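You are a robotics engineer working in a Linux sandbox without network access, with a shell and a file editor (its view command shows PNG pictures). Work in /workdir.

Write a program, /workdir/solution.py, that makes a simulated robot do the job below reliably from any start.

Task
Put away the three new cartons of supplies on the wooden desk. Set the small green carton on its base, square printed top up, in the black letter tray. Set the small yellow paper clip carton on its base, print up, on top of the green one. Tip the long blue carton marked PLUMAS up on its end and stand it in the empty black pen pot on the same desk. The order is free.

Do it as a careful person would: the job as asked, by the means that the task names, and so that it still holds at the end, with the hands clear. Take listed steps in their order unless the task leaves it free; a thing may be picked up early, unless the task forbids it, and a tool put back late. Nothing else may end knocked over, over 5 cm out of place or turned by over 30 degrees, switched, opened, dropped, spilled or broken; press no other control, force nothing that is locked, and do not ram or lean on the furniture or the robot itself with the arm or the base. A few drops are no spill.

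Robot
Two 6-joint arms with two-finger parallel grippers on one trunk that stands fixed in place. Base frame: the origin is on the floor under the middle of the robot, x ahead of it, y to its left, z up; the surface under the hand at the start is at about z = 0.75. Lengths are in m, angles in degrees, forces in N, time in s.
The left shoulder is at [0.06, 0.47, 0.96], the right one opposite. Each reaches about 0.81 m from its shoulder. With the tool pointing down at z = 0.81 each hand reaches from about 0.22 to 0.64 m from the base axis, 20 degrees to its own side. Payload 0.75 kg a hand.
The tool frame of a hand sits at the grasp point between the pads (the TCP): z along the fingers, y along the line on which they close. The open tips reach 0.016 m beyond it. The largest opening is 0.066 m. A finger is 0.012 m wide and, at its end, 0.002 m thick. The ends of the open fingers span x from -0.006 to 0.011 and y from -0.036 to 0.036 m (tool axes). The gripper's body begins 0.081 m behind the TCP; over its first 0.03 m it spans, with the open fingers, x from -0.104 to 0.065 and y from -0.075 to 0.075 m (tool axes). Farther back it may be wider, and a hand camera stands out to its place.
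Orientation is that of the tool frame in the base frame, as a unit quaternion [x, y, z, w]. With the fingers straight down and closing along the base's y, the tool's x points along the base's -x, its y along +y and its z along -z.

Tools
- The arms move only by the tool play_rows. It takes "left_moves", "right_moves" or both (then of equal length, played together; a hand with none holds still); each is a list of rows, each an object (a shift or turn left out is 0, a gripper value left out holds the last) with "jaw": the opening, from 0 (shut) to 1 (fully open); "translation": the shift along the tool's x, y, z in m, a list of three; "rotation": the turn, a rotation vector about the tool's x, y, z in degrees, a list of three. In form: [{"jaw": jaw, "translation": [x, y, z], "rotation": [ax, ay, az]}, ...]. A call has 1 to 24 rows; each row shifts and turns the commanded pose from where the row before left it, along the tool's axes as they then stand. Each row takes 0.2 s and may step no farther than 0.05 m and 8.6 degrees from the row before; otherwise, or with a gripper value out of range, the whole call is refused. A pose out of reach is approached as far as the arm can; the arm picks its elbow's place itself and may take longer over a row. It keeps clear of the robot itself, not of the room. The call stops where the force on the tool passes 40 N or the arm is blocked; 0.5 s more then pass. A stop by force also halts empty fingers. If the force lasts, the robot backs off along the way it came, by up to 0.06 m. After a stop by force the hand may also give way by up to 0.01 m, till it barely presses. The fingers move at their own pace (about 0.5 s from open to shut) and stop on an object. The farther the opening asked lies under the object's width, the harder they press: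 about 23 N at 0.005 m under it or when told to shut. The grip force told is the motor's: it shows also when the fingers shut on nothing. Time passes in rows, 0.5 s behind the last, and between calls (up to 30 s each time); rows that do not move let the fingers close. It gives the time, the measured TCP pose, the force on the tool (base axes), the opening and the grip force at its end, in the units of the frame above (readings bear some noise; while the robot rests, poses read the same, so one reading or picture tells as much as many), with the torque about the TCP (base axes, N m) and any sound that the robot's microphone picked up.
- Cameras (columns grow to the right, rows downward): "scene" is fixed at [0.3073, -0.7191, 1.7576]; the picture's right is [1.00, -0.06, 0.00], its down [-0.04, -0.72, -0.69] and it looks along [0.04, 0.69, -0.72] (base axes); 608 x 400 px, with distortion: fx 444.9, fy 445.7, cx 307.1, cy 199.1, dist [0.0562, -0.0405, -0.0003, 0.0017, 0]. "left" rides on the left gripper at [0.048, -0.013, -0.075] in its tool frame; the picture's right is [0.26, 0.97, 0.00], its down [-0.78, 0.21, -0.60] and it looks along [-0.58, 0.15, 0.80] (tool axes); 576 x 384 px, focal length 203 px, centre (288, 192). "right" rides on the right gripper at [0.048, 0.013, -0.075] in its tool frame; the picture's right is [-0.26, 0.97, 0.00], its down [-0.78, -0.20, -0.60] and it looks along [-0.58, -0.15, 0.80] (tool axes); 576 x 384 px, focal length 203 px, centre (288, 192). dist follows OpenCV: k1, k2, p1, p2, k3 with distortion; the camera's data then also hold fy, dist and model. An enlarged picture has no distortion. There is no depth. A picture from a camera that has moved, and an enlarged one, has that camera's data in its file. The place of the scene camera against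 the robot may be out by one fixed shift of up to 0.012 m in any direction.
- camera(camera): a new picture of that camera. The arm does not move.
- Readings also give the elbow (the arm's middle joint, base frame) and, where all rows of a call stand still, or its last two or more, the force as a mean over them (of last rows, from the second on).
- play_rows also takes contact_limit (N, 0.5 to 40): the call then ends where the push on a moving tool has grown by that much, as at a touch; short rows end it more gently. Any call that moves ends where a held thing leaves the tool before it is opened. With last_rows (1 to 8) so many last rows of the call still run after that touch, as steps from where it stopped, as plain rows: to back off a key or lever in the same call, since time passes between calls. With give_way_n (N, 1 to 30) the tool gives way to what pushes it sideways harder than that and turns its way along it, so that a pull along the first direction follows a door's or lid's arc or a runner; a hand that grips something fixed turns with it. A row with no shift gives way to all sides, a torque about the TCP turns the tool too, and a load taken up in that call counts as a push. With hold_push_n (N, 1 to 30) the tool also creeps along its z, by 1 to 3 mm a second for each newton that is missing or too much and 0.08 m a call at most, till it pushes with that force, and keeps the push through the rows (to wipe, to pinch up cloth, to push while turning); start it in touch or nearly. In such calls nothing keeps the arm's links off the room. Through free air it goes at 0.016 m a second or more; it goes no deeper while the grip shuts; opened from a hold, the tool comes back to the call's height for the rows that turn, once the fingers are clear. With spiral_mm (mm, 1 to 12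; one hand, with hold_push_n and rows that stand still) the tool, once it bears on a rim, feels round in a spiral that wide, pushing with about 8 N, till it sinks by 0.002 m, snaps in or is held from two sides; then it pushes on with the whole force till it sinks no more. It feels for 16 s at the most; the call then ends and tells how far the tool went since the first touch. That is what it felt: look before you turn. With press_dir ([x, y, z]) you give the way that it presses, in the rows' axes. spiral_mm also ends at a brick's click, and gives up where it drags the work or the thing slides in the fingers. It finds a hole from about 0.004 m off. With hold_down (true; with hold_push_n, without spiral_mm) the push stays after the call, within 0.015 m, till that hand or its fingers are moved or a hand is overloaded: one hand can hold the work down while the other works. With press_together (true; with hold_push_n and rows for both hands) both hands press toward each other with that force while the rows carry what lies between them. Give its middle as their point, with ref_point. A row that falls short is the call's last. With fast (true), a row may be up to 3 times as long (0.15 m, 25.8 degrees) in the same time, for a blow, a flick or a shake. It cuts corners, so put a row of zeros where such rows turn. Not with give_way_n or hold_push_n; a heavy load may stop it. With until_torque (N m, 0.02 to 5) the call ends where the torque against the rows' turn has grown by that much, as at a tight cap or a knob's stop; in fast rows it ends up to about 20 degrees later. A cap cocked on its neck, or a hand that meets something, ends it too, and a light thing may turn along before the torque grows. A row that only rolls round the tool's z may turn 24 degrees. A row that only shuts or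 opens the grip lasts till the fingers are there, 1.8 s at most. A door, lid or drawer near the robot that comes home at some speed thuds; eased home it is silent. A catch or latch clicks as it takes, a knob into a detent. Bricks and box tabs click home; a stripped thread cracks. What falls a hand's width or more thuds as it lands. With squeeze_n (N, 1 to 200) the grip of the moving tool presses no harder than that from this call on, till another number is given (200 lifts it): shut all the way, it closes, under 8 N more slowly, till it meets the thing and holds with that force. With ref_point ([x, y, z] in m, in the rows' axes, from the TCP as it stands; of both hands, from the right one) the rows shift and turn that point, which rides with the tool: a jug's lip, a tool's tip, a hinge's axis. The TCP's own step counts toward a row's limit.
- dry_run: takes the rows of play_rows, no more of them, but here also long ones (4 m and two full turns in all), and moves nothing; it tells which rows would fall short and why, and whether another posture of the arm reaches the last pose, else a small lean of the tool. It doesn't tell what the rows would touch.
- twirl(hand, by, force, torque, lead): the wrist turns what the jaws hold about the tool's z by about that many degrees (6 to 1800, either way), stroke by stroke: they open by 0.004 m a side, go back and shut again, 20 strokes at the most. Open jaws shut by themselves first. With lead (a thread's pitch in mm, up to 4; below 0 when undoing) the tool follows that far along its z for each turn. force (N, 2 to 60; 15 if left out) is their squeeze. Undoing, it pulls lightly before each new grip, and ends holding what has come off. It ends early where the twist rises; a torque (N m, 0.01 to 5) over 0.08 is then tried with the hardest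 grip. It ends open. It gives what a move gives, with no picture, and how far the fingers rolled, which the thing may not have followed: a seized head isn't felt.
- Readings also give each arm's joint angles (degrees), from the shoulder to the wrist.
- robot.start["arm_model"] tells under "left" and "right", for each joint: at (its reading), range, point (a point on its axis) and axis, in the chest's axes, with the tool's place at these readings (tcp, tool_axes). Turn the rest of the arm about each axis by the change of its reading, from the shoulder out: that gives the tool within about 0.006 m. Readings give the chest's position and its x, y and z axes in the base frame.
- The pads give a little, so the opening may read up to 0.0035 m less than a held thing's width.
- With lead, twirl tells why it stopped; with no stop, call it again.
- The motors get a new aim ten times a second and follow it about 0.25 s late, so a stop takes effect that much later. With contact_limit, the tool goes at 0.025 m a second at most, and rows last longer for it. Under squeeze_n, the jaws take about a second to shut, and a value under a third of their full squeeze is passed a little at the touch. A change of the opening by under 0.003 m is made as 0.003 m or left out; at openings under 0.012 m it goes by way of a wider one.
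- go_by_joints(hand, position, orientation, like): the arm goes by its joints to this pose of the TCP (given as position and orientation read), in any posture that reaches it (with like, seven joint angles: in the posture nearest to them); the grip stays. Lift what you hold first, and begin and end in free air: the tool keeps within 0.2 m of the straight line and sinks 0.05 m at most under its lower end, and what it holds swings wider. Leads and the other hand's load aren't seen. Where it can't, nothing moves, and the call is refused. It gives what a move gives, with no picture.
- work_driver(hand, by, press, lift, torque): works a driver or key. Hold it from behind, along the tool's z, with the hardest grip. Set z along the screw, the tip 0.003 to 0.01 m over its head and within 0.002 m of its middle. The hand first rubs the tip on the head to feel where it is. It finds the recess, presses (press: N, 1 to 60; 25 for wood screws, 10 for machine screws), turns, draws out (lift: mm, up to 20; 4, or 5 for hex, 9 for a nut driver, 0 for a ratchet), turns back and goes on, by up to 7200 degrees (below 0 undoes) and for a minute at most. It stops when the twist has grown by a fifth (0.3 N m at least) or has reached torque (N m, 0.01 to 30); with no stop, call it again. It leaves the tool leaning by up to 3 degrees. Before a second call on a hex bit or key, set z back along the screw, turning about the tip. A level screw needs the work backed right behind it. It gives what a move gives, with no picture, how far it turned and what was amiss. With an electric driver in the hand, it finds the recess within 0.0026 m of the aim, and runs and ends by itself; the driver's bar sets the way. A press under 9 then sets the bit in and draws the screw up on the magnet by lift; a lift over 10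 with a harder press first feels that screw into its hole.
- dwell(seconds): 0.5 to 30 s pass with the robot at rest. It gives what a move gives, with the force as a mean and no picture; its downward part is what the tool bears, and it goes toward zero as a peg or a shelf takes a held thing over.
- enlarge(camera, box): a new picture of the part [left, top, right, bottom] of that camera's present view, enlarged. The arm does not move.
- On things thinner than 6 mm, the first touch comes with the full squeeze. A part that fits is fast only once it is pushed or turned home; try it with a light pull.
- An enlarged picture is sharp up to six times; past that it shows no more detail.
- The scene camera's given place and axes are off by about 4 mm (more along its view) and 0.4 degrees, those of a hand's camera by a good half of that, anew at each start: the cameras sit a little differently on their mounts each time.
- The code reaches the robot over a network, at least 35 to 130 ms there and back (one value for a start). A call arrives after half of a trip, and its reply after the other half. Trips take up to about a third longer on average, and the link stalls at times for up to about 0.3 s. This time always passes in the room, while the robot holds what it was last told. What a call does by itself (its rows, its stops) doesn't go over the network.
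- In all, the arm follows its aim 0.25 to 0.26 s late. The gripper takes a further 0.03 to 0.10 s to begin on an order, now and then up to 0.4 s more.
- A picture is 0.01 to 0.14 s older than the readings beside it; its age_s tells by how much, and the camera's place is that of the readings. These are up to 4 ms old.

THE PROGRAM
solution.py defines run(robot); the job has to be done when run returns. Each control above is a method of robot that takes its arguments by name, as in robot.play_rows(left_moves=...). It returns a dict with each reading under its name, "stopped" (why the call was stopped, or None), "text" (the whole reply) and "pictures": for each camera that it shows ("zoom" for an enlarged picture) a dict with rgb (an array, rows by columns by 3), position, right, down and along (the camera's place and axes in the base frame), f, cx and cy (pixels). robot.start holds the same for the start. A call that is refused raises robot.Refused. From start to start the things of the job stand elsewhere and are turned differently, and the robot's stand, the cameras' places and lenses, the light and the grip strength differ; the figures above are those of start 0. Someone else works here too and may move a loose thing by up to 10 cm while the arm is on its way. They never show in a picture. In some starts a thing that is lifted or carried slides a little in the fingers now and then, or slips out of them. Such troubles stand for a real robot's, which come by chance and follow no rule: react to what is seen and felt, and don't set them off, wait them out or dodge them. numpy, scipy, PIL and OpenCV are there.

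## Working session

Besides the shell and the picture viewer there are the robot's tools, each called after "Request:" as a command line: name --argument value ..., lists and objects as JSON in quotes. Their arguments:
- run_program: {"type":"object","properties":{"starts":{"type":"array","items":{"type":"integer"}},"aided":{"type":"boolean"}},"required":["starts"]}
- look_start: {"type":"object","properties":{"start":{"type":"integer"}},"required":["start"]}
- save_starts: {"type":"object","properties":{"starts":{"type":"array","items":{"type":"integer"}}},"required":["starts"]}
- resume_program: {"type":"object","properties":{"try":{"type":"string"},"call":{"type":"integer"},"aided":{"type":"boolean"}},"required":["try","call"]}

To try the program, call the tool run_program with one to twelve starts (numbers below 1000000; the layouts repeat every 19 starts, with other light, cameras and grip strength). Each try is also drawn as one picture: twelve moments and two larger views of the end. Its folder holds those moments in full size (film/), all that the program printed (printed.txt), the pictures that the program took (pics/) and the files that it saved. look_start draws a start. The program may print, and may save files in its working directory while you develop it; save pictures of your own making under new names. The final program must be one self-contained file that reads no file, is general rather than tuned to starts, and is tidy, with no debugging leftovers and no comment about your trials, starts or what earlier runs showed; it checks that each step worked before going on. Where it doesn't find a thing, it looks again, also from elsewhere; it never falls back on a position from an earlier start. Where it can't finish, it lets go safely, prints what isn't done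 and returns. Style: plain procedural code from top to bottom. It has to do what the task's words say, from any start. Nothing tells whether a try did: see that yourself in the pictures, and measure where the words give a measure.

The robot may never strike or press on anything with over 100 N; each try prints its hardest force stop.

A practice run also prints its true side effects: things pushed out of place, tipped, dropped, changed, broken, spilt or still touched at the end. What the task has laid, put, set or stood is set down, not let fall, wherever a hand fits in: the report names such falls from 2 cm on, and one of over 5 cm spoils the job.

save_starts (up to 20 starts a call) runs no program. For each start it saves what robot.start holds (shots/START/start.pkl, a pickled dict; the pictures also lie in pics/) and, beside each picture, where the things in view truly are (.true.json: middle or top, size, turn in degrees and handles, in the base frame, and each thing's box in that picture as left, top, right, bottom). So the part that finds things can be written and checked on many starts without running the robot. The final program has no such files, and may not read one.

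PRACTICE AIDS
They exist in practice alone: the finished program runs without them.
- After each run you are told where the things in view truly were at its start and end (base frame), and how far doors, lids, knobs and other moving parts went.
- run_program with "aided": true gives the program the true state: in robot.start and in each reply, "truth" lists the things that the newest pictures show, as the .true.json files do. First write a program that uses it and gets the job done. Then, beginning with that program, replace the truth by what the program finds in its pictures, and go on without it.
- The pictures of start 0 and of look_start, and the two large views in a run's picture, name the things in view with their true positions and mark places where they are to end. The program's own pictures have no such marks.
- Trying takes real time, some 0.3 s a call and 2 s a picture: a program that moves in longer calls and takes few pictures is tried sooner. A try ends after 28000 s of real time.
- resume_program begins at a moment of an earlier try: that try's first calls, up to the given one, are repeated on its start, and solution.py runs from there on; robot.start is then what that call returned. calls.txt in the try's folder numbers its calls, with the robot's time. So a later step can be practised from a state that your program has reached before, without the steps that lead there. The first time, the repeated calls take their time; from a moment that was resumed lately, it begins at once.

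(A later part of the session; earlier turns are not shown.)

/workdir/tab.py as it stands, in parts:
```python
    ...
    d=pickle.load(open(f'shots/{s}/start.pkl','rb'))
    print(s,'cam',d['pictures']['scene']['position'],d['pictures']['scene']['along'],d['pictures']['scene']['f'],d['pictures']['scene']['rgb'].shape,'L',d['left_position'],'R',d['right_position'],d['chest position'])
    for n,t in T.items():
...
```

```bash
cd /workdir; python3 -c "
from PIL import Image
im=Image.new('RGB',(608*2,800))
for i,n in enumerate(['034_right','035_scene','036_zoom','037_zoom']):
    im.paste(Image.open(f'runs/002_start0/pics/{n}.png'),((i%2)*608,(i//2)*400))
im.save('m.png')
"; cat runs/002_start0/pics/037_zoom.json
```

```text
{"position": [0.251, -0.2375, 0.9696], "right": [0.2561, 0.9666, -0.0137], "down": [0.7841, -0.1993, 0.5878], "along": [0.5653, -0.1613, -0.8089], "f": 607.8, "cx": 264.0, "cy": 426.0, "age_s": 0.029}
```

View /workdir/m.png

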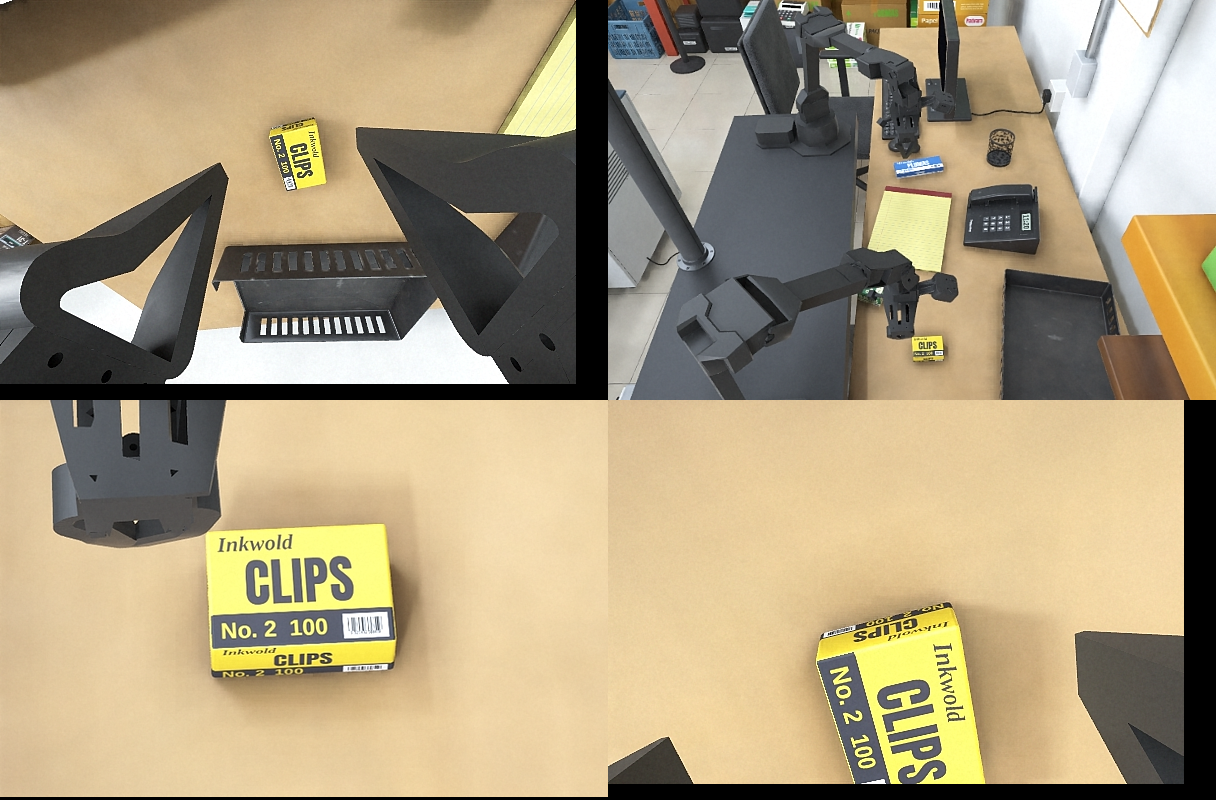

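```bash
mkdir -p /workdir/dev; cd /workdir/dev; cat > common.py <<'E'
import json,pickle,numpy as np,cv2
from scipy.spatial.transform import Rotation as Rot
def start(s): return pickle.load(open(f'/workdir/shots/{s}/start.pkl','rb'))
def truth(s):
    T={}
    for c in ['scene','left','right']:
        for t in json.load(open(f'/workdir/shots/{s}/pics/000_{c}.true.json'))['things']:
            T.setdefault(t['name'],t)
    return T
def project(p,X):
    d=np.asarray(X,float)-p['position']
    z=d@p['along']; x=d@p['right']/z; y=d@p['down']/z
    if p.get('dist') is not None:
        k1,k2,p1,p2,k3=p['dist']; r2=np.minimum(x*x+y*y,1.5); g=1+k1*r2+k2*r2*r2+k3*r2**3
        x,y=x*g+2*p1*x*y+p2*(r2+2*x*x), y*g+p1*(r2+2*y*y)+2*p2*x*y
    return np.stack([p['f']*x+p['cx'],p.get('fy',p['f'])*y+p['cy']],-1)
def ray(p,uv):
    K=np.array([[p['f'],0,p['cx']],[0,p.get('fy',p['f']),p['cy']],[0,0,1]])
    n=cv2.undistortPoints(np.array(uv,float).reshape(-1,1,2),K,p.get('dist')).reshape(-1,2)
    return n[:,:1]*p['right']+n[:,1:]*p['down']+p['along']
def room(s):
    n=truth(s)['notepad']; return Rot.from_euler('z',n['yaw'],degrees=True).as_matrix(),np.array(n['centre'][:2]+[0])
def save(n,rgb): cv2.imwrite(n,np.ascontiguousarray(rgb[...,::-1]))
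def tile(ims,n):
    h=max(i.shape[0] for i in ims); w=max(i.shape[1] for i in ims)
    o=np.zeros((h*((len(ims)+n-1)//n),w*n,3),np.uint8)
    for k,i in enumerate(ims):
        if i.ndim==2: i=np.dstack([i]*3)
        o[k//n*h:k//n*h+i.shape[0],k%n*w:k%n*w+i.shape[1]]=i
    return o
E
cat > a1.py <<'E'
from common import *
ims=[]
for s in range(19):
    R,o=room(s); p=start(s)['pictures']['scene']
    X,Y=np.meshgrid(np.arange(-0.5,0.7,0.005),np.arange(1.1,-0.8,-0.005))
    P=np.dstack([X,Y,0*X+0.75])@R.T+o
    uv=project(p,P).astype(np.float32)
    im=cv2.remap(p['rgb'],uv[...,0],uv[...,1],cv2.INTER_LINEAR)
    for sh in ([0.06,0.47,0],[0.06,-0.47,0]):
        q=R.T@(sh-o); cv2.circle(im,(int((q[0]+.5)/.005),int((1.1-q[1])/.005)),4,(255,0,0),-1)
    cv2.putText(im,str(s),(5,20),0,0.7,(255,0,0),2); ims.append(im)
    T=truth(s); print(s,'sh',np.round((R.T@([0.06,0.47,0]-o))[:2],2),np.round((R.T@([0.06,-0.47,0]-o))[:2],2),{n[:6]:(np.round((R.T@(T[n]['centre']-o))[:2],2).tolist(),int(T[n]['yaw']-T['notepad']['yaw'])) for n in ['eyelet box','paper clip box','letter tray','pen box','pen pot']})
save('../m.png',tile(ims,7))
def tri(obs):
    A=np.zeros((3,3));b=np.zeros(3)
    for s,uv in obs:
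        R,o=room(s); p=start(s)['pictures']['scene']; d=R.T@ray(p,uv)[0]; d/=np.linalg.norm(d); c=R.T@(p['position']-o)
        M=np.eye(3)-np.outer(d,d); A+=M;b+=M@c
    return np.linalg.solve(A,b).round(3)
print('shelf near +y corner',tri([(1,(425,112)),(2,(353,140)),(3,(453,246)),(5,(452,206)),(7,(412,206)),(14,(369,142))]))
print('shelf wall +y corner',tri([(1,(510,74)),(2,(466,108)),(14,(440,130))]))
print('monitor top near',tri([(13,(264,337)),(15,(130,302)),(17,(88,310)),(16,(508,332)),(12,(265,348))]))
E
python3 a1.py
```

```text
0 sh [-0.35  0.27] [-0.14 -0.65] {'eyelet': ([-0.06, -0.24], 80), 'paper ': ([0.1, -0.37], 12), 'letter': ([0.39, -0.32], 0), 'pen bo': ([-0.02, 0.25], 22), 'pen po': ([0.24, 0.34], 25)}
1 sh [-0.41  0.44] [-0.2  -0.48] {'eyelet': ([-0.01, -0.24], -57), 'paper ': ([-0.01, -0.48], 161), 'letter': ([0.39, -0.2], 102), 'pen bo': ([0.17, 0.27], 86), 'pen po': ([0.32, 0.34], -166)}
2 sh [-0.38  0.24] [-0.23 -0.69] {'eyelet': ([0.03, -0.29], 24), 'paper ': ([-0.0, -0.46], -38), 'letter': ([0.37, -0.42], 54), 'pen bo': ([-0.01, 0.24], 184), 'pen po': ([0.29, 0.35], 71)}
3 sh [-0.37  0.3 ] [-0.14 -0.61] {'eyelet': ([-0.0, -0.28], 27), 'paper ': ([0.06, -0.48], 169), 'letter': ([0.33, -0.37], 120), 'pen bo': ([0.13, 0.36], 23), 'pen po': ([0.28, 0.4], 180)}
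4 sh [-0.45  0.29] [-0.27 -0.63] {'eyelet': ([0.1, -0.37], -167), 'paper ': ([0.01, -0.46], 81), 'letter': ([0.36, -0.37], -112), 'pen bo': ([0.1, 0.28], -89), 'pen po': ([0.22, 0.26], -94)}
5 sh [-0.3   0.29] [-0.22 -0.65] {'eyelet': ([0.02, -0.28], -90), 'paper ': ([0.11, -0.51], -52), 'letter': ([0.37, -0.4], 69), 'pen bo': ([0.19, 0.28], -6), 'pen po': ([0.34, 0.23], -171)}
6 sh [-0.33  0.27] [-0.17 -0.65] {'eyelet': ([-0.01, -0.4], 147), 'paper ': ([0.09, -0.42], 92), 'letter': ([0.42, -0.36], 147), 'pen bo': ([0.19, 0.22], 166), 'pen po': ([0.36, 0.27], 144)}
7 sh [-0.32  0.29] [-0.22 -0.65] {'eyelet': ([0.02, -0.27], -151), 'paper ': ([0.05, -0.36], 78), 'letter': ([0.35, -0.42], -115), 'pen bo': ([0.01, 0.24], 165), 'pen po': ([0.39, 0.26], 15)}
8 sh [-0.05  0.16] [-0.51 -0.66] {'eyelet': ([0.09, -0.4], 29), 'paper ': ([-0.06, -0.45], 140), 'letter': ([0.39, -0.32], -172), 'pen bo': ([0.17, 0.32], -16), 'pen po': ([0.36, 0.34], -194)}
9 sh [-0.34  0.33] [-0.18 -0.6 ] {'eyelet': ([0.04, -0.34], 41), 'paper ': ([-0.02, -0.46], -44), 'letter': ([0.34, -0.32], -99), 'pen bo': ([0.21, 0.25], -55), 'pen po': ([0.41, 0.36], -6)}
10 sh [-0.45  0.37] [-0.23 -0.55] {'eyelet': ([-0.09, -0.33], 67), 'paper ': ([0.05, -0.44], 122), 'letter': ([0.34, -0.4], -61), 'pen bo': ([0.1, 0.31], 127), 'pen po': ([0.28, 0.31], 119)}
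11 sh [-0.35  0.41] [-0.23 -0.52] {'eyelet': ([0.06, -0.25], 85), 'paper ': ([0.06, -0.46], -123), 'letter': ([0.36, -0.32], 73), 'pen bo': ([0.06, 0.35], 111), 'pen po': ([0.27, 0.37], -12)}
12 sh [-0.01  0.18] [-0.63 -0.53] {'eyelet': ([-0.06, -0.25], 88), 'paper ': ([0.02, -0.44], 51), 'letter': ([0.37, -0.41], 27), 'pen bo': ([0.11, 0.29], -112), 'pen po': ([0.24, 0.39], -99)}
13 sh [-0.47  0.33] [-0.29 -0.6 ] {'eyelet': ([-0.07, -0.26], 152), 'paper ': ([0.05, -0.37], -70), 'letter': ([0.29, -0.33], 7), 'pen bo': ([0.05, 0.3], 98), 'pen po': ([0.27, 0.24], -114)}
14 sh [-0.39  0.4 ] [-0.28 -0.53] {'eyelet': ([0.11, -0.37], 92), 'paper ': ([-0.03, -0.36], -27), 'letter': ([0.38, -0.39], 96), 'pen bo': ([0.16, 0.37], 117), 'pen po': ([0.31, 0.27], -157)}
15 sh [-0.39  0.35] [-0.18 -0.56] {'eyelet': ([-0.03, -0.27], 127), 'paper ': ([0.11, -0.51], 114), 'letter': ([0.38, -0.42], 149), 'pen bo': ([0.13, 0.39], 26), 'pen po': ([0.29, 0.4], 118)}
16 sh [-0.36  0.29] [-0.12 -0.62] {'eyelet': ([0.0, -0.25], -118), 'paper ': ([0.16, -0.45], -15), 'letter': ([0.41, -0.33], 116), 'pen bo': ([0.08, 0.36], -39), 'pen po': ([0.36, 0.3], 148)}
17 sh [-0.04  0.17] [-0.64 -0.55] {'eyelet': ([0.09, -0.3], 3), 'paper ': ([-0.01, -0.33], 140), 'letter': ([0.43, -0.38], -8), 'pen bo': ([0.12, 0.34], -71), 'pen po': ([0.37, 0.35], 135)}
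18 sh [-0.36  0.26] [-0.2  -0.67] {'eyelet': ([-0.03, -0.33], -37), 'paper ': ([-0.02, -0.5], 40), 'letter': ([0.4, -0.34], 4), 'pen bo': ([0.09, 0.34], -110), 'pen po': ([0.37, 0.38], -112)}
shelf near +y corner [ 0.315 -0.377  1.181]
shelf wall +y corner [ 0.438 -0.412  1.26 ]
monitor top near [-0.002  0.512  1.122]
```

View /workdir/m.png

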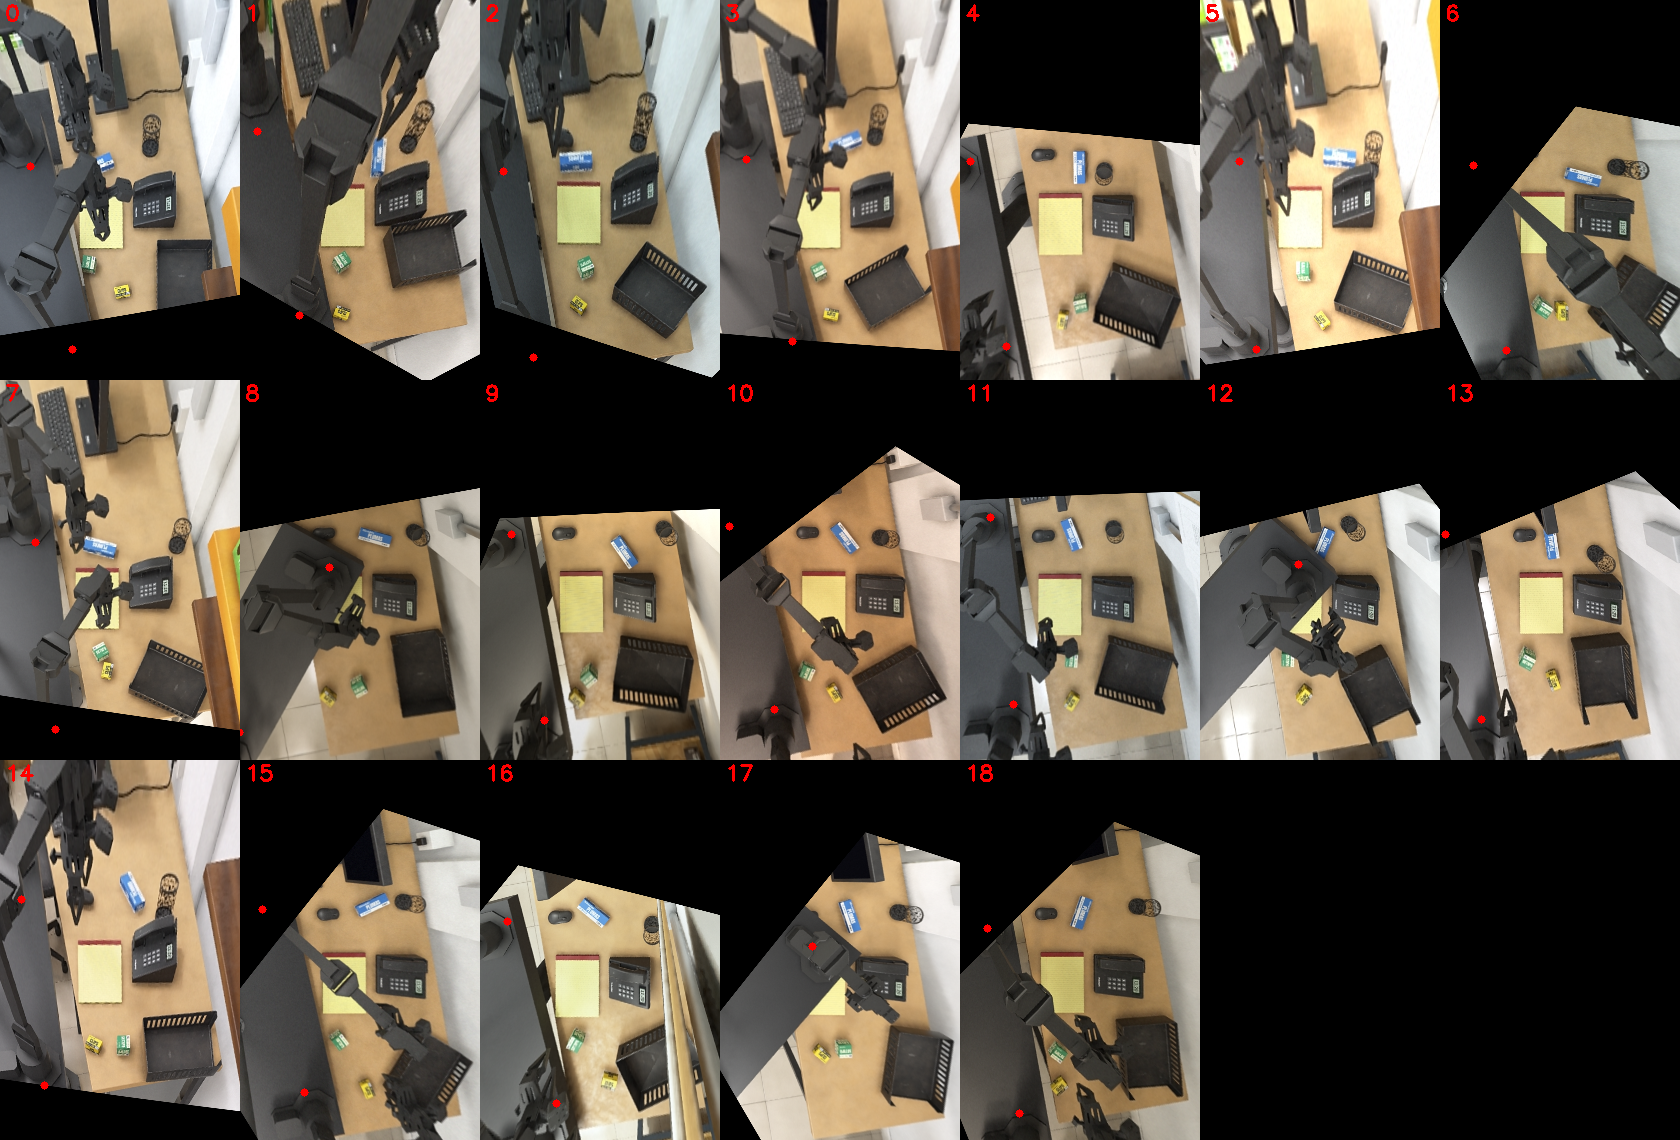

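```bash
cd /workdir/dev; cat > kin.py <<'E'
import numpy as np
from scipy.spatial.transform import Rotation as Rot
SIDE={'left':1.0,'right':-1.0}
UPPER,FORE,HAND,BEND=0.3059,0.3,0.2,np.radians(11.31)
LOW=np.radians([-175,-104,2,-175,-105,-175]); HIGH=np.radians([175,70,178,175,126,175])
def Rz(a): c,s=np.cos(a),np.sin(a); return np.array([[c,-s,0],[s,c,0],[0,0,1]])
def Ry(a): c,s=np.cos(a),np.sin(a); return np.array([[c,0,s],[0,1,0],[-s,0,c]])
def Rx(a): c,s=np.cos(a),np.sin(a); return np.array([[1,0,0],[0,c,-s],[0,s,c]])
def frame(R,p): T=np.eye(4); T[:3,:3]=R; T[:3,3]=p; return T
def shoulder(h): return np.array([0.06,0.47*SIDE[h],0.96])
def fk(h,q):
    s=-SIDE[h]; B=Rz(s*q[0]); e=shoulder(h)+UPPER*(B@Ry(q[1]+BEND))[:,2]; F=B@Ry(q[1]+q[2]); w=e+FORE*F[:,2]
    R=F@Rz(s*q[3])@Ry(q[4])@Rz(s*q[5]); return frame(R,w+HAND*R[:,2])
def ik(h,T):
    s=-SIDE[h]; w=T[:3,3]-HAND*T[:3,2]-shoulder(h); d=np.linalg.norm(w)
    c=(d*d-UPPER**2-FORE**2)/(2*UPPER*FORE)
    if abs(c)>=1: return []
    g=np.arccos(c); yaw=np.arctan2(w[1],w[0])
    up=np.arctan2(np.hypot(w[0],w[1]),w[2])-np.arctan2(FORE*np.sin(g),UPPER+FORE*c)
    M=(Rz(yaw)@Ry(up+g)).T@T[:3,:3]; out=[]
    for k in (1,-1):
        q=np.array([s*yaw,up-BEND,g+BEND,s*np.arctan2(k*M[1,2],k*M[0,2]),k*np.arccos(np.clip(M[2,2],-1,1)),s*np.arctan2(k*M[2,1],-k*M[2,0])])
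        if np.all(q>LOW) and np.all(q<HIGH): out.append(q)
    return out
def down(p,az,tilt=0): return frame(Rz(az)@Ry(np.pi-tilt),p)
def pose(r,h): return frame(Rot.from_quat(r[h+'_orientation']).as_matrix(),r[h+'_position'])
def joints(r,h): return np.radians(np.delete(r[h+'_joint angles'],2))
E
cat > probe2.py <<'E'
import pickle
LOG=[]
def run(robot):
    T={t['name']:t for t in robot.start['truth']}
    rng=np.random.default_rng(int(abs(robot.start['pictures']['scene']['position'][0])*1e4))
    aim={}; last={}
    def log(kind,h,r,**k):
        LOG.append(dict(kind=kind,h=h,r=r,aim=aim.get(h),**k))
        for t in r.get('truth') or []: T[t['name']]=t
    def go(h,X):
        qs=ik(h,X)
        if not qs: return False
        q=min(qs,key=lambda q:abs(q[3]))
        try: r=robot.go_by_joints(hand=h,position=X[:3,3].tolist(),orientation=Rot.from_matrix(X[:3,:3]).as_quat().tolist(),like=np.degrees(np.insert(q,2,0)).tolist())
        except robot.Refused as e: print('refused',e); return False
        aim[h]=X; log('go',h,r); return r['stopped'] is None
    def step(h,d,w):
        r=robot.play_rows(**{h+'_moves':[dict(translation=list(d),rotation=list(w))]})
        aim[h]=aim[h]@frame(Rot.from_rotvec(w,degrees=True).as_matrix(),d); log('step',h,r)
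    log('start',None,robot.start)
    for h in SIDE: go(h,down([0.25,0.47*SIDE[h],1.05],0))
    log('scene',None,robot.camera(camera='scene'))
    from_scene=LOG[-1]['r']['pictures']['scene']
    for n in ['eyelet box','paper clip box','pen box','pen pot']:
        c=np.array(T[n]['centre']); h='left' if c[1]>-0.08 else 'right'
        v=c-shoulder(h); az=np.arctan2(v[1],v[0]); u=np.array([np.cos(az),np.sin(az),0])
        for back,z,da,tilt in [(0.08,1.0,0,0),(0.03,0.93,0.6,0.2),(0.03,0.93,-0.6,0.3),(0.0,0.89,0,0.0)]:
            if n=='pen pot': z+=0.03; back+=0.07; tilt+=0.3
            p=c-back*u; p[2]=z
            if not go(h,down(p,az+da,tilt)): continue
            for k in range(2): step(h,rng.uniform(-0.012,0.012,3),rng.uniform(-3,3,3))
            r=robot.camera(camera=h); log('pic',h,r,n=n); P=r['pictures'][h]
            d=c-P['position']; x=P['f']*(d@P['right'])/(d@P['along'])+P['cx']; y=P['f']*(d@P['down'])/(d@P['along'])+P['cy']
            w=120 if 'pen' in n else 96
            x=int(np.clip(x,w,576-w)); y=int(np.clip(y,w*2//3,384-w*2//3))
            log('zoom',h,robot.enlarge(camera=h,box=[x-w,y-w*2//3,x+w,y+w*2//3]),n=n)
        p=c-0.15*u; p[2]=1.0; go(h,down(p,az,0.2))
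    pickle.dump(LOG,open('log.pkl','wb'))
E
cat kin.py probe2.py > ../solution.py; python3 -c "
from common import *; from kin import *
for s in (0,8,1):
  d=start(s)
  for h in SIDE: print((fk(h,joints(d,h))-pose(d,h)).round(4)[:3,3], [np.degrees(q).round(1) for q in ik(h,pose(d,h))], d[h+'_joint angles'])
"
```

```text
[ 0.0002 -0.0007 -0.0002] [array([51.2, 13.9, 72.6,  0.1, 94.1, 51.2])] [51.3, 14.0, 0.0, 72.5, 0.0, 94.1, 51.2]
[ 0.0001  0.0005 -0.0001] [array([51. , 11.9, 79.7, -0. , 89.2, 51. ])] [51.0, 12.0, 0.0, 79.5, 0.0, 89.3, 50.9]
[ 0.0003  0.0002 -0.0002] [array([ 1.000e-01, -5.240e+01,  1.584e+02,  1.000e-01,  6.290e+01,
        4.000e-01])] [-0.2, -52.2, 0.0, 158.3, 0.2, 62.9, 0.1]
[0.     0.0002 0.0001] [array([ -0.4, -51.7, 157.7,   0.2,  62.9,  -0.5])] [-0.2, -51.6, 0.0, 157.6, 0.1, 63.0, -0.2]
[ 0.0001 -0.0003 -0.0007] [array([5.680e+01, 4.880e+01, 1.760e+01, 1.000e-01, 1.143e+02, 5.670e+01])] [56.8, 49.2, 0.0, 17.0, 0.1, 114.6, 56.7]
[ 0.0004  0.0005 -0.0005] [array([ 48.9,  -3.7,  79.2,  -0. , 105. ,  48.8])] [48.9, -3.5, 0.0, 79.1, 0.0, 105.1, 48.8]
```

Request:
run_program --starts '[0,1,8,9]' --aided true

```text
start 0: the program ran to its end; ended at 63 s after 87 calls; force stops 0; side effects: none; picture: runs/003_start0/film.png
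truly, at the start (base frame, m): eyelet box middle [0.231, -0.086, 0.77], turned 67.0 degrees; letter tray middle [0.649, -0.272, 0.782], turned -13.0 degrees; paper clip box middle [0.356, -0.248, 0.763], turned -1.0 degrees; pen box middle [0.379, 0.376, 0.762], turned 9.0 degrees; pen pot middle [0.652, 0.409, 0.799], turned 12.0 degrees; notepad middle [0.34, 0.132, 0.754], turned -13.0 degrees; desk phone zero key middle [0.55, 0.094, 0.788], slid to -0.0 (shut 0.0, open 0.002); desk phone nine key middle [0.565, 0.07, 0.794], slid to -0.0 (shut 0.0, open 0.002); handset middle [0.607, 0.182, 0.816], turned -103.0 degrees; desk phone middle [0.599, 0.119, 0.793], turned -103.0 degrees; computer mouse middle [0.338, 0.483, 0.769], turned -101.0 degrees
truly, at the end (base frame, m): eyelet box middle [0.231, -0.086, 0.77], turned 67.0 degrees; letter tray middle [0.649, -0.272, 0.782], turned -13.0 degrees; paper clip box middle [0.356, -0.248, 0.763], turned -1.0 degrees; pen box middle [0.379, 0.376, 0.762], turned 9.0 degrees; pen pot middle [0.652, 0.409, 0.799], turned 12.0 degrees; computer mouse middle [0.338, 0.483, 0.769], turned -101.0 degrees; handset middle [0.607, 0.182, 0.816], turned -103.0 degrees; print computer print key middle [0.458, 0.691, 0.77], slid to -0.0 (shut 0.0, open 0.003); print computer middle [0.52, 0.768, 0.931], turned -93.0 degrees; desk phone zero key middle [0.55, 0.094, 0.788], slid to -0.0 (shut 0.0, open 0.002); desk phone middle [0.599, 0.119, 0.793], turned -103.0 degrees; print computer cord middle [0.746, 0.663, 0.758]; desk phone nine key middle [0.565, 0.07, 0.794], slid to -0.0 (shut 0.0, open 0.002); notepad middle [0.34, 0.132, 0.754], turned -13.0 degrees; keyboard middle [0.332, 0.757, 0.763], turned -91.0 degrees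; print computer plug middle [0.874, 0.649, 0.83], turned -93.0 degrees
truly, parts that move: desk phone zero key slides from 0 (shut) to 2 (open) mm: -0 at the start, -0 to -0 on the way, -0 at the end; desk phone nine key slides from 0 (shut) to 2 (open) mm: -0 at the start, -0 to -0 on the way, -0 at the end; print computer print key slides from 0 (shut) to 3 (open) mm: -0 at the start, -0 to -0 on the way, -0 at the end

start 1: the program ran to its end; ended at 57 s after 77 calls; force stops 0; side effects: none; picture: runs/003_start1/film.png
truly, at the start (base frame, m): eyelet box middle [0.302, -0.283, 0.77], turned -70.0 degrees; letter tray middle [0.698, -0.33, 0.782], turned 89.0 degrees; paper clip box middle [0.251, -0.515, 0.763], turned 148.0 degrees; pen box middle [0.591, 0.169, 0.762], turned 73.0 degrees; pen pot middle [0.752, 0.212, 0.799], turned -179.0 degrees; notepad middle [0.365, -0.052, 0.754], turned -13.0 degrees; desk phone zero key middle [0.576, -0.089, 0.788], slid to -0.0 (shut 0.0, open 0.002); handset middle [0.633, -0.001, 0.816], turned -103.0 degrees; desk phone nine key middle [0.59, -0.113, 0.794], slid to -0.0 (shut 0.0, open 0.002); computer mouse middle [0.363, 0.299, 0.769], turned -101.0 degrees; desk phone middle [0.625, -0.065, 0.793], turned -103.0 degrees
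truly, at the end (base frame, m): eyelet box middle [0.302, -0.283, 0.77], turned -70.0 degrees; letter tray middle [0.698, -0.33, 0.782], turned 89.0 degrees; paper clip box middle [0.251, -0.515, 0.763], turned 148.0 degrees; pen box middle [0.591, 0.169, 0.762], turned 73.0 degrees; pen pot middle [0.752, 0.212, 0.799], turned -179.0 degrees; handset middle [0.633, -0.001, 0.816], turned -103.0 degrees; computer mouse middle [0.363, 0.299, 0.769], turned -101.0 degrees; desk phone middle [0.625, -0.065, 0.793], turned -103.0 degrees; desk phone zero key middle [0.576, -0.089, 0.788], slid to -0.0 (shut 0.0, open 0.002); desk phone nine key middle [0.59, -0.113, 0.794], slid to -0.0 (shut 0.0, open 0.002)
truly, parts that move: desk phone zero key slides from 0 (shut) to 2 (open) mm: -0 at the start, -0 to -0 on the way, -0 at the end; desk phone nine key slides from 0 (shut) to 2 (open) mm: -0 at the start, -0 to -0 on the way, -0 at the end; print computer print key slides from 0 (shut) to 3 (open) mm: -0 at the start, -0 to -0 on the way, -0 at the end

start 8: the program ran to its end; ended at 62 s after 82 calls; force stops 0; side effects: none; picture: runs/003_start8/film.png
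truly, at the start (base frame, m): eyelet box middle [0.457, 0.053, 0.77], turned 58.0 degrees; letter tray middle [0.678, 0.267, 0.782], turned -143.0 degrees; paper clip box middle [0.353, -0.071, 0.763], turned 169.0 degrees; pen box middle [0.176, 0.718, 0.762], turned 13.0 degrees; pen pot middle [0.336, 0.833, 0.799], turned -165.0 degrees; notepad middle [0.185, 0.356, 0.754], turned 29.0 degrees; handset middle [0.351, 0.571, 0.816], turned -61.0 degrees; desk phone zero key middle [0.368, 0.468, 0.788], slid to -0.0 (shut 0.0, open 0.002); desk phone nine key middle [0.394, 0.46, 0.794], slid to -0.0 (shut 0.0, open 0.002); desk phone middle [0.388, 0.519, 0.793], turned -61.0 degrees; computer mouse middle [-0.05, 0.614, 0.769], turned -57.0 degrees
truly, at the end (base frame, m): eyelet box middle [0.457, 0.053, 0.77], turned 58.0 degrees; letter tray middle [0.678, 0.267, 0.782], turned -143.0 degrees; paper clip box middle [0.353, -0.071, 0.763], turned 169.0 degrees; pen box middle [0.176, 0.718, 0.762], turned 13.0 degrees; pen pot middle [0.336, 0.833, 0.799], turned -165.0 degrees; handset middle [0.351, 0.571, 0.816], turned -61.0 degrees; desk phone middle [0.388, 0.519, 0.793], turned -61.0 degrees; desk phone zero key middle [0.368, 0.468, 0.788], slid to -0.0 (shut 0.0, open 0.002); computer mouse middle [-0.05, 0.614, 0.769], turned -57.0 degrees; notepad middle [0.185, 0.356, 0.754], turned 29.0 degrees
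truly, parts that move: desk phone zero key slides from 0 (shut) to 2 (open) mm: -0 at the start, -0 to -0 on the way, -0 at the end; desk phone nine key slides from 0 (shut) to 2 (open) mm: -0 at the start, -0 to -0 on the way, -0 at the end; top desk pedestal drawer slides from 0 (shut) to 405 (open) mm: 0 at the start, 0 to 0 on the way, 0 at the end; print computer print key slides from 0 (shut) to 3 (open) mm: -0 at the start, -0 to -0 on the way, -0 at the end

start 9: the program ran to its end; ended at 60 s after 81 calls; force stops 0; side effects: none; picture: runs/003_start9/film.png
truly, at the start (base frame, m): eyelet box middle [0.318, -0.256, 0.77], turned 31.0 degrees; letter tray middle [0.618, -0.28, 0.782], turned -109.0 degrees; paper clip box middle [0.235, -0.363, 0.763], turned -54.0 degrees; pen box middle [0.593, 0.299, 0.762], turned -65.0 degrees; pen pot middle [0.803, 0.371, 0.799], turned -16.0 degrees; notepad middle [0.34, 0.09, 0.754], turned -10.0 degrees; desk phone zero key middle [0.552, 0.064, 0.788], slid to -0.0 (shut 0.0, open 0.002); desk phone nine key middle [0.568, 0.041, 0.794], slid to -0.0 (shut 0.0, open 0.002); handset middle [0.604, 0.155, 0.816], turned -99.0 degrees
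truly, at the end (base frame, m): eyelet box middle [0.318, -0.256, 0.77], turned 31.0 degrees; letter tray middle [0.618, -0.28, 0.782], turned -109.0 degrees; paper clip box middle [0.235, -0.363, 0.763], turned -54.0 degrees; pen box middle [0.593, 0.299, 0.762], turned -65.0 degrees; pen pot middle [0.803, 0.371, 0.799], turned -16.0 degrees; handset middle [0.604, 0.155, 0.816], turned -99.0 degrees; desk phone middle [0.6, 0.092, 0.793], turned -100.0 degrees; desk phone zero key middle [0.552, 0.064, 0.788], slid to -0.0 (shut 0.0, open 0.002); desk phone nine key middle [0.568, 0.041, 0.794], slid to -0.0 (shut 0.0, open 0.002); computer mouse middle [0.318, 0.44, 0.769], turned -98.0 degrees
truly, parts that move: desk phone zero key slides from 0 (shut) to 2 (open) mm: -0 at the start, -0 to -0 on the way, -0 at the end; desk phone nine key slides from 0 (shut) to 2 (open) mm: -0 at the start, -0 to -0 on the way, -0 at the end
```

```bash
cd /workdir/dev; grep -h refused ../runs/003_*/printed.txt | cut -c1-250; cat > a2.py <<'E'
from common import *; from kin import *
np.set_printoptions(precision=2,suppress=True,linewidth=160)
rows=[]
for s in (0,1,8,9):
    L=pickle.load(open(f'../runs/003_start{s}/log.pkl','rb'))
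    prev={}
    for e in L:
        if e['kind'] in('go','step'):
            h=e['h']; q=joints(e['r'],h); c=ik(h,e['aim'])
            if not c: continue
            c=min(c,key=lambda a:abs(a-q).sum())
            if h in prev:
                X=fk(h,q); w=X[:3,3]-HAND*X[:3,2]; el=np.array(e['r'][h+'_elbow'])
                rows.append((s,h,np.degrees(q),np.degrees(c-q),np.degrees(q-prev[h]),e['kind']))
            prev[h]=q
    if s==0:
        ims=[e['r']['pictures'][e['h'] if e['kind']=='pic' else 'zoom']['rgb'] for e in L if e['kind'] in('pic','zoom')]
        save('../m.png',cv2.resize(tile(ims,8),None,fx=0.42,fy=0.42,interpolation=cv2.INTER_AREA))
for s in (0,1,8,9):
  for h in SIDE:
    R=[r for r in rows if r[0]==s and r[1]==h]; lag=np.array([r[3] for r in R]); dq=np.array([r[4] for r in R])
    print(s,h,len(R))
    for sg in (1,-1):
        print('   ',sg,np.array([np.median(lag[sg*dq[:,j]>0.3,j]) for j in range(6)]),np.array([np.std(lag[sg*dq[:,j]>0.3,j]) for j in range(6)]))
pickle.dump(rows,open('rows.pkl','wb'))
E
python3 a2.py 2>/dev/null; python3 -c "
import pickle
L=pickle.load(open('/workdir/runs/003_start0/log.pkl','rb'))
S={}
for e in L:
    for t in e['r'].get('truth') or []: S[t['name']]=t
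for n in S:
    if 'comput' in n or 'keyb' in n: print(S[n])
"
```

```text
0 left 26
    1 [ 0.28 -0.11  0.24  0.4   0.33  0.37] [0.12 0.19 0.14 0.2  0.19 0.33]
    -1 [-0.23 -2.41 -0.85 -0.31 -0.35 -0.3 ] [0.06 0.5  0.16 0.25 0.15 0.2 ]
0 right 26
    1 [ 0.13 -0.08  0.27  0.2   0.25  0.23] [0.11 0.09 0.13 0.14 0.13 0.28]
    -1 [-0.13 -1.75 -0.85 -0.18 -0.25 -0.19] [0.12 0.3  0.08 0.19 0.13 0.21]
1 left 20
    1 [ 0.23 -0.3   0.23  0.37  0.21  0.34] [0.05 0.42 0.3  0.23 0.37 0.22]
    -1 [-0.25 -3.02 -1.13 -0.26 -0.33 -0.23] [0.06 0.33 0.58 0.18 0.25 0.09]
1 right 26
    1 [0.32 0.18 0.21 0.22 0.33 0.43] [0.28 0.11 0.09 0.16 0.18 0.35]
    -1 [-0.27 -1.27 -0.92 -0.33 -0.27 -0.19] [0.2  0.32 0.15 0.18 0.14 0.31]
8 left 49
    1 [ 0.18 -0.06  0.2   0.36  0.28  0.22] [0.17 0.45 0.25 0.23 0.24 0.2 ]
    -1 [-0.22 -2.69 -0.74 -0.2  -0.33 -0.34] [0.09 0.87 0.34 0.16 0.27 0.23]
8 right 0
{'name': 'computer mouse', 'centre': [0.338, 0.483, 0.769], 'size': [0.063, 0.112, 0.038], 'yaw': -101.0, 'tilt': 0, 'foot_top_z': [0.75, 0.788]}
{'name': 'print computer print key', 'centre': [0.458, 0.691, 0.77], 'handles': [[0.458, 0.691, 0.773]], 'moves': 'slides', 'axis': [0.0, 0.0, -1.0], 'now': -0.0, 'shut_open': [0.0, 0.003]}
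{'name': 'print computer', 'centre': [0.52, 0.768, 0.931], 'size': [0.45, 0.165, 0.362], 'yaw': -93.0, 'tilt': 0, 'foot_top_z': [0.75, 1.112]}
{'name': 'keyboard', 'centre': [0.332, 0.757, 0.763], 'size': [0.44, 0.135, 0.026], 'yaw': -91.0, 'tilt': 0, 'foot_top_z': [0.75, 0.776]}
{'name': 'print computer cord', 'centre': [0.746, 0.663, 0.758], 'corners': [[0.863, 0.65, 0.8], [0.863, 0.651, 0.786], [0.599, 0.664, 0.76], [0.599, 0.664, 0.76]], 'top_z': 0.8}
{'name': 'print computer plug', 'centre': [0.874, 0.649, 0.83], 'size': [0.036, 0.04, 0.043], 'yaw': -93.0, 'tilt': 90, 'foot_top_z': [0.81, 0.85]}
```

View /workdir/m.png

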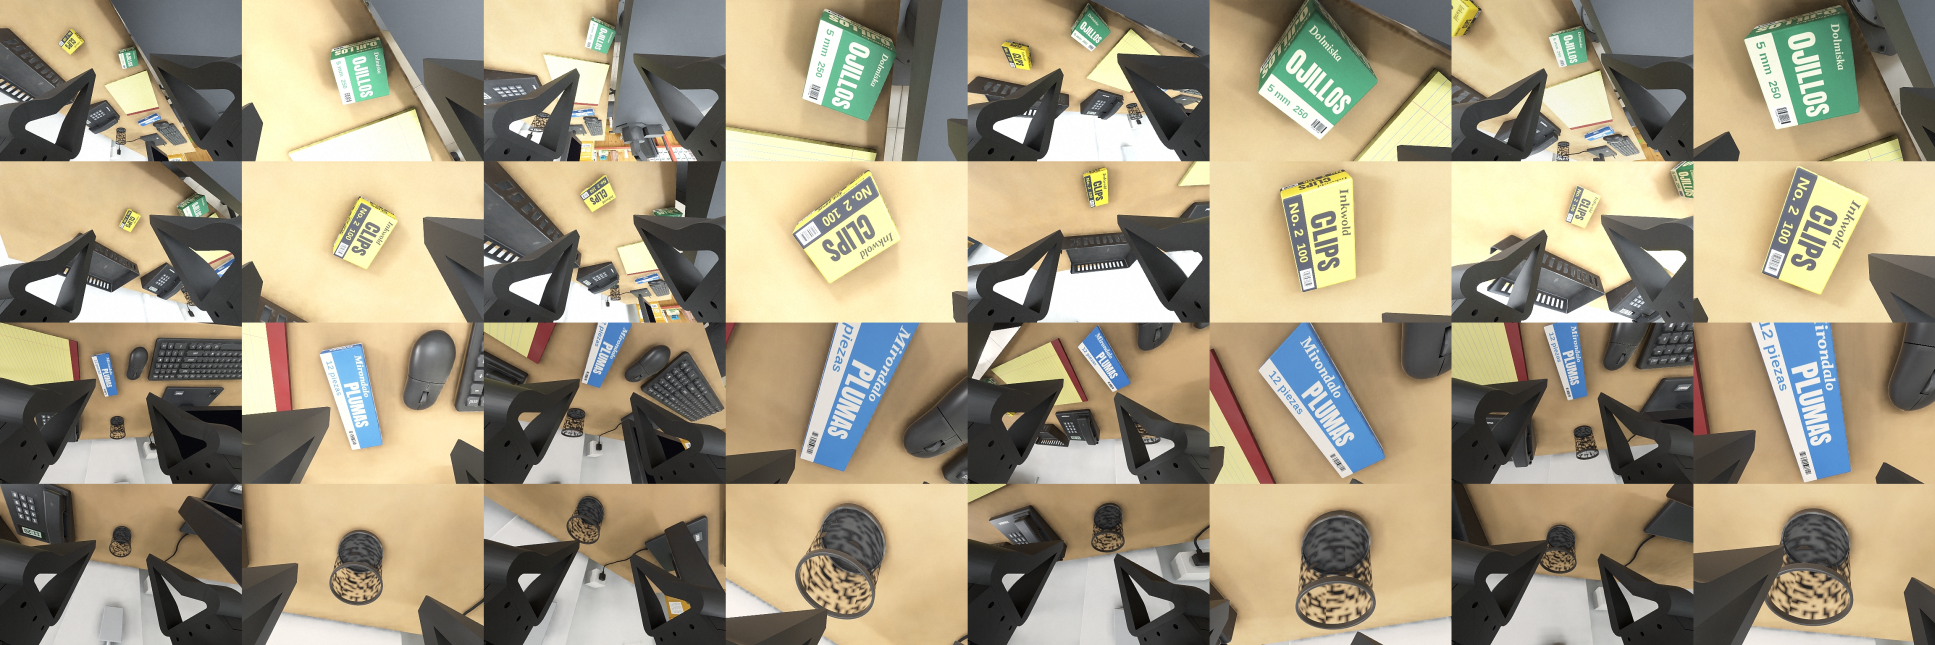

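```bash
cd /workdir/dev; cat > probe3.py <<'E'
import pickle
LOG=[]
def run(robot):
    T={t['name']:t for t in robot.start['truth']}
    def go(h,X):
        qs=ik(h,X)
        if not qs: return False
        q=min(qs,key=lambda q:abs(q[3]))
        try: r=robot.go_by_joints(hand=h,position=X[:3,3].tolist(),orientation=Rot.from_matrix(X[:3,:3]).as_quat().tolist(),like=np.degrees(np.insert(q,2,0)).tolist())
        except robot.Refused as e: print('refused',e); return False
        return r['stopped'] is None
    LOG.append(dict(kind='start',r=robot.start))
    for h in SIDE: go(h,down([0.2,0.47*SIDE[h],1.0],0))
    r=robot.camera(camera='scene'); P=r['pictures']['scene']; LOG.append(dict(kind='scene',r=r))
    for t in r['truth']: T[t['name']]=t
    for n in ['eyelet box','paper clip box','pen box','pen pot','letter tray']:
        if n not in T: continue
        b=T[n]['box']; x,y=(b[0]+b[2])/2,(b[1]+b[3])/2; w=51 if n!='letter tray' else 120
        x=int(np.clip(x,w,608-w)); y=int(np.clip(y,w*2//3,400-w*2//3))
        LOG.append(dict(kind='szoom',n=n,r=robot.enlarge(camera='scene',box=[x-w,y-w*2//3,x+w,y+w*2//3])))
    pickle.dump(LOG,open('log.pkl','wb'))
E
cat kin.py probe3.py > ../solution.py
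```

```text
(no output)
```

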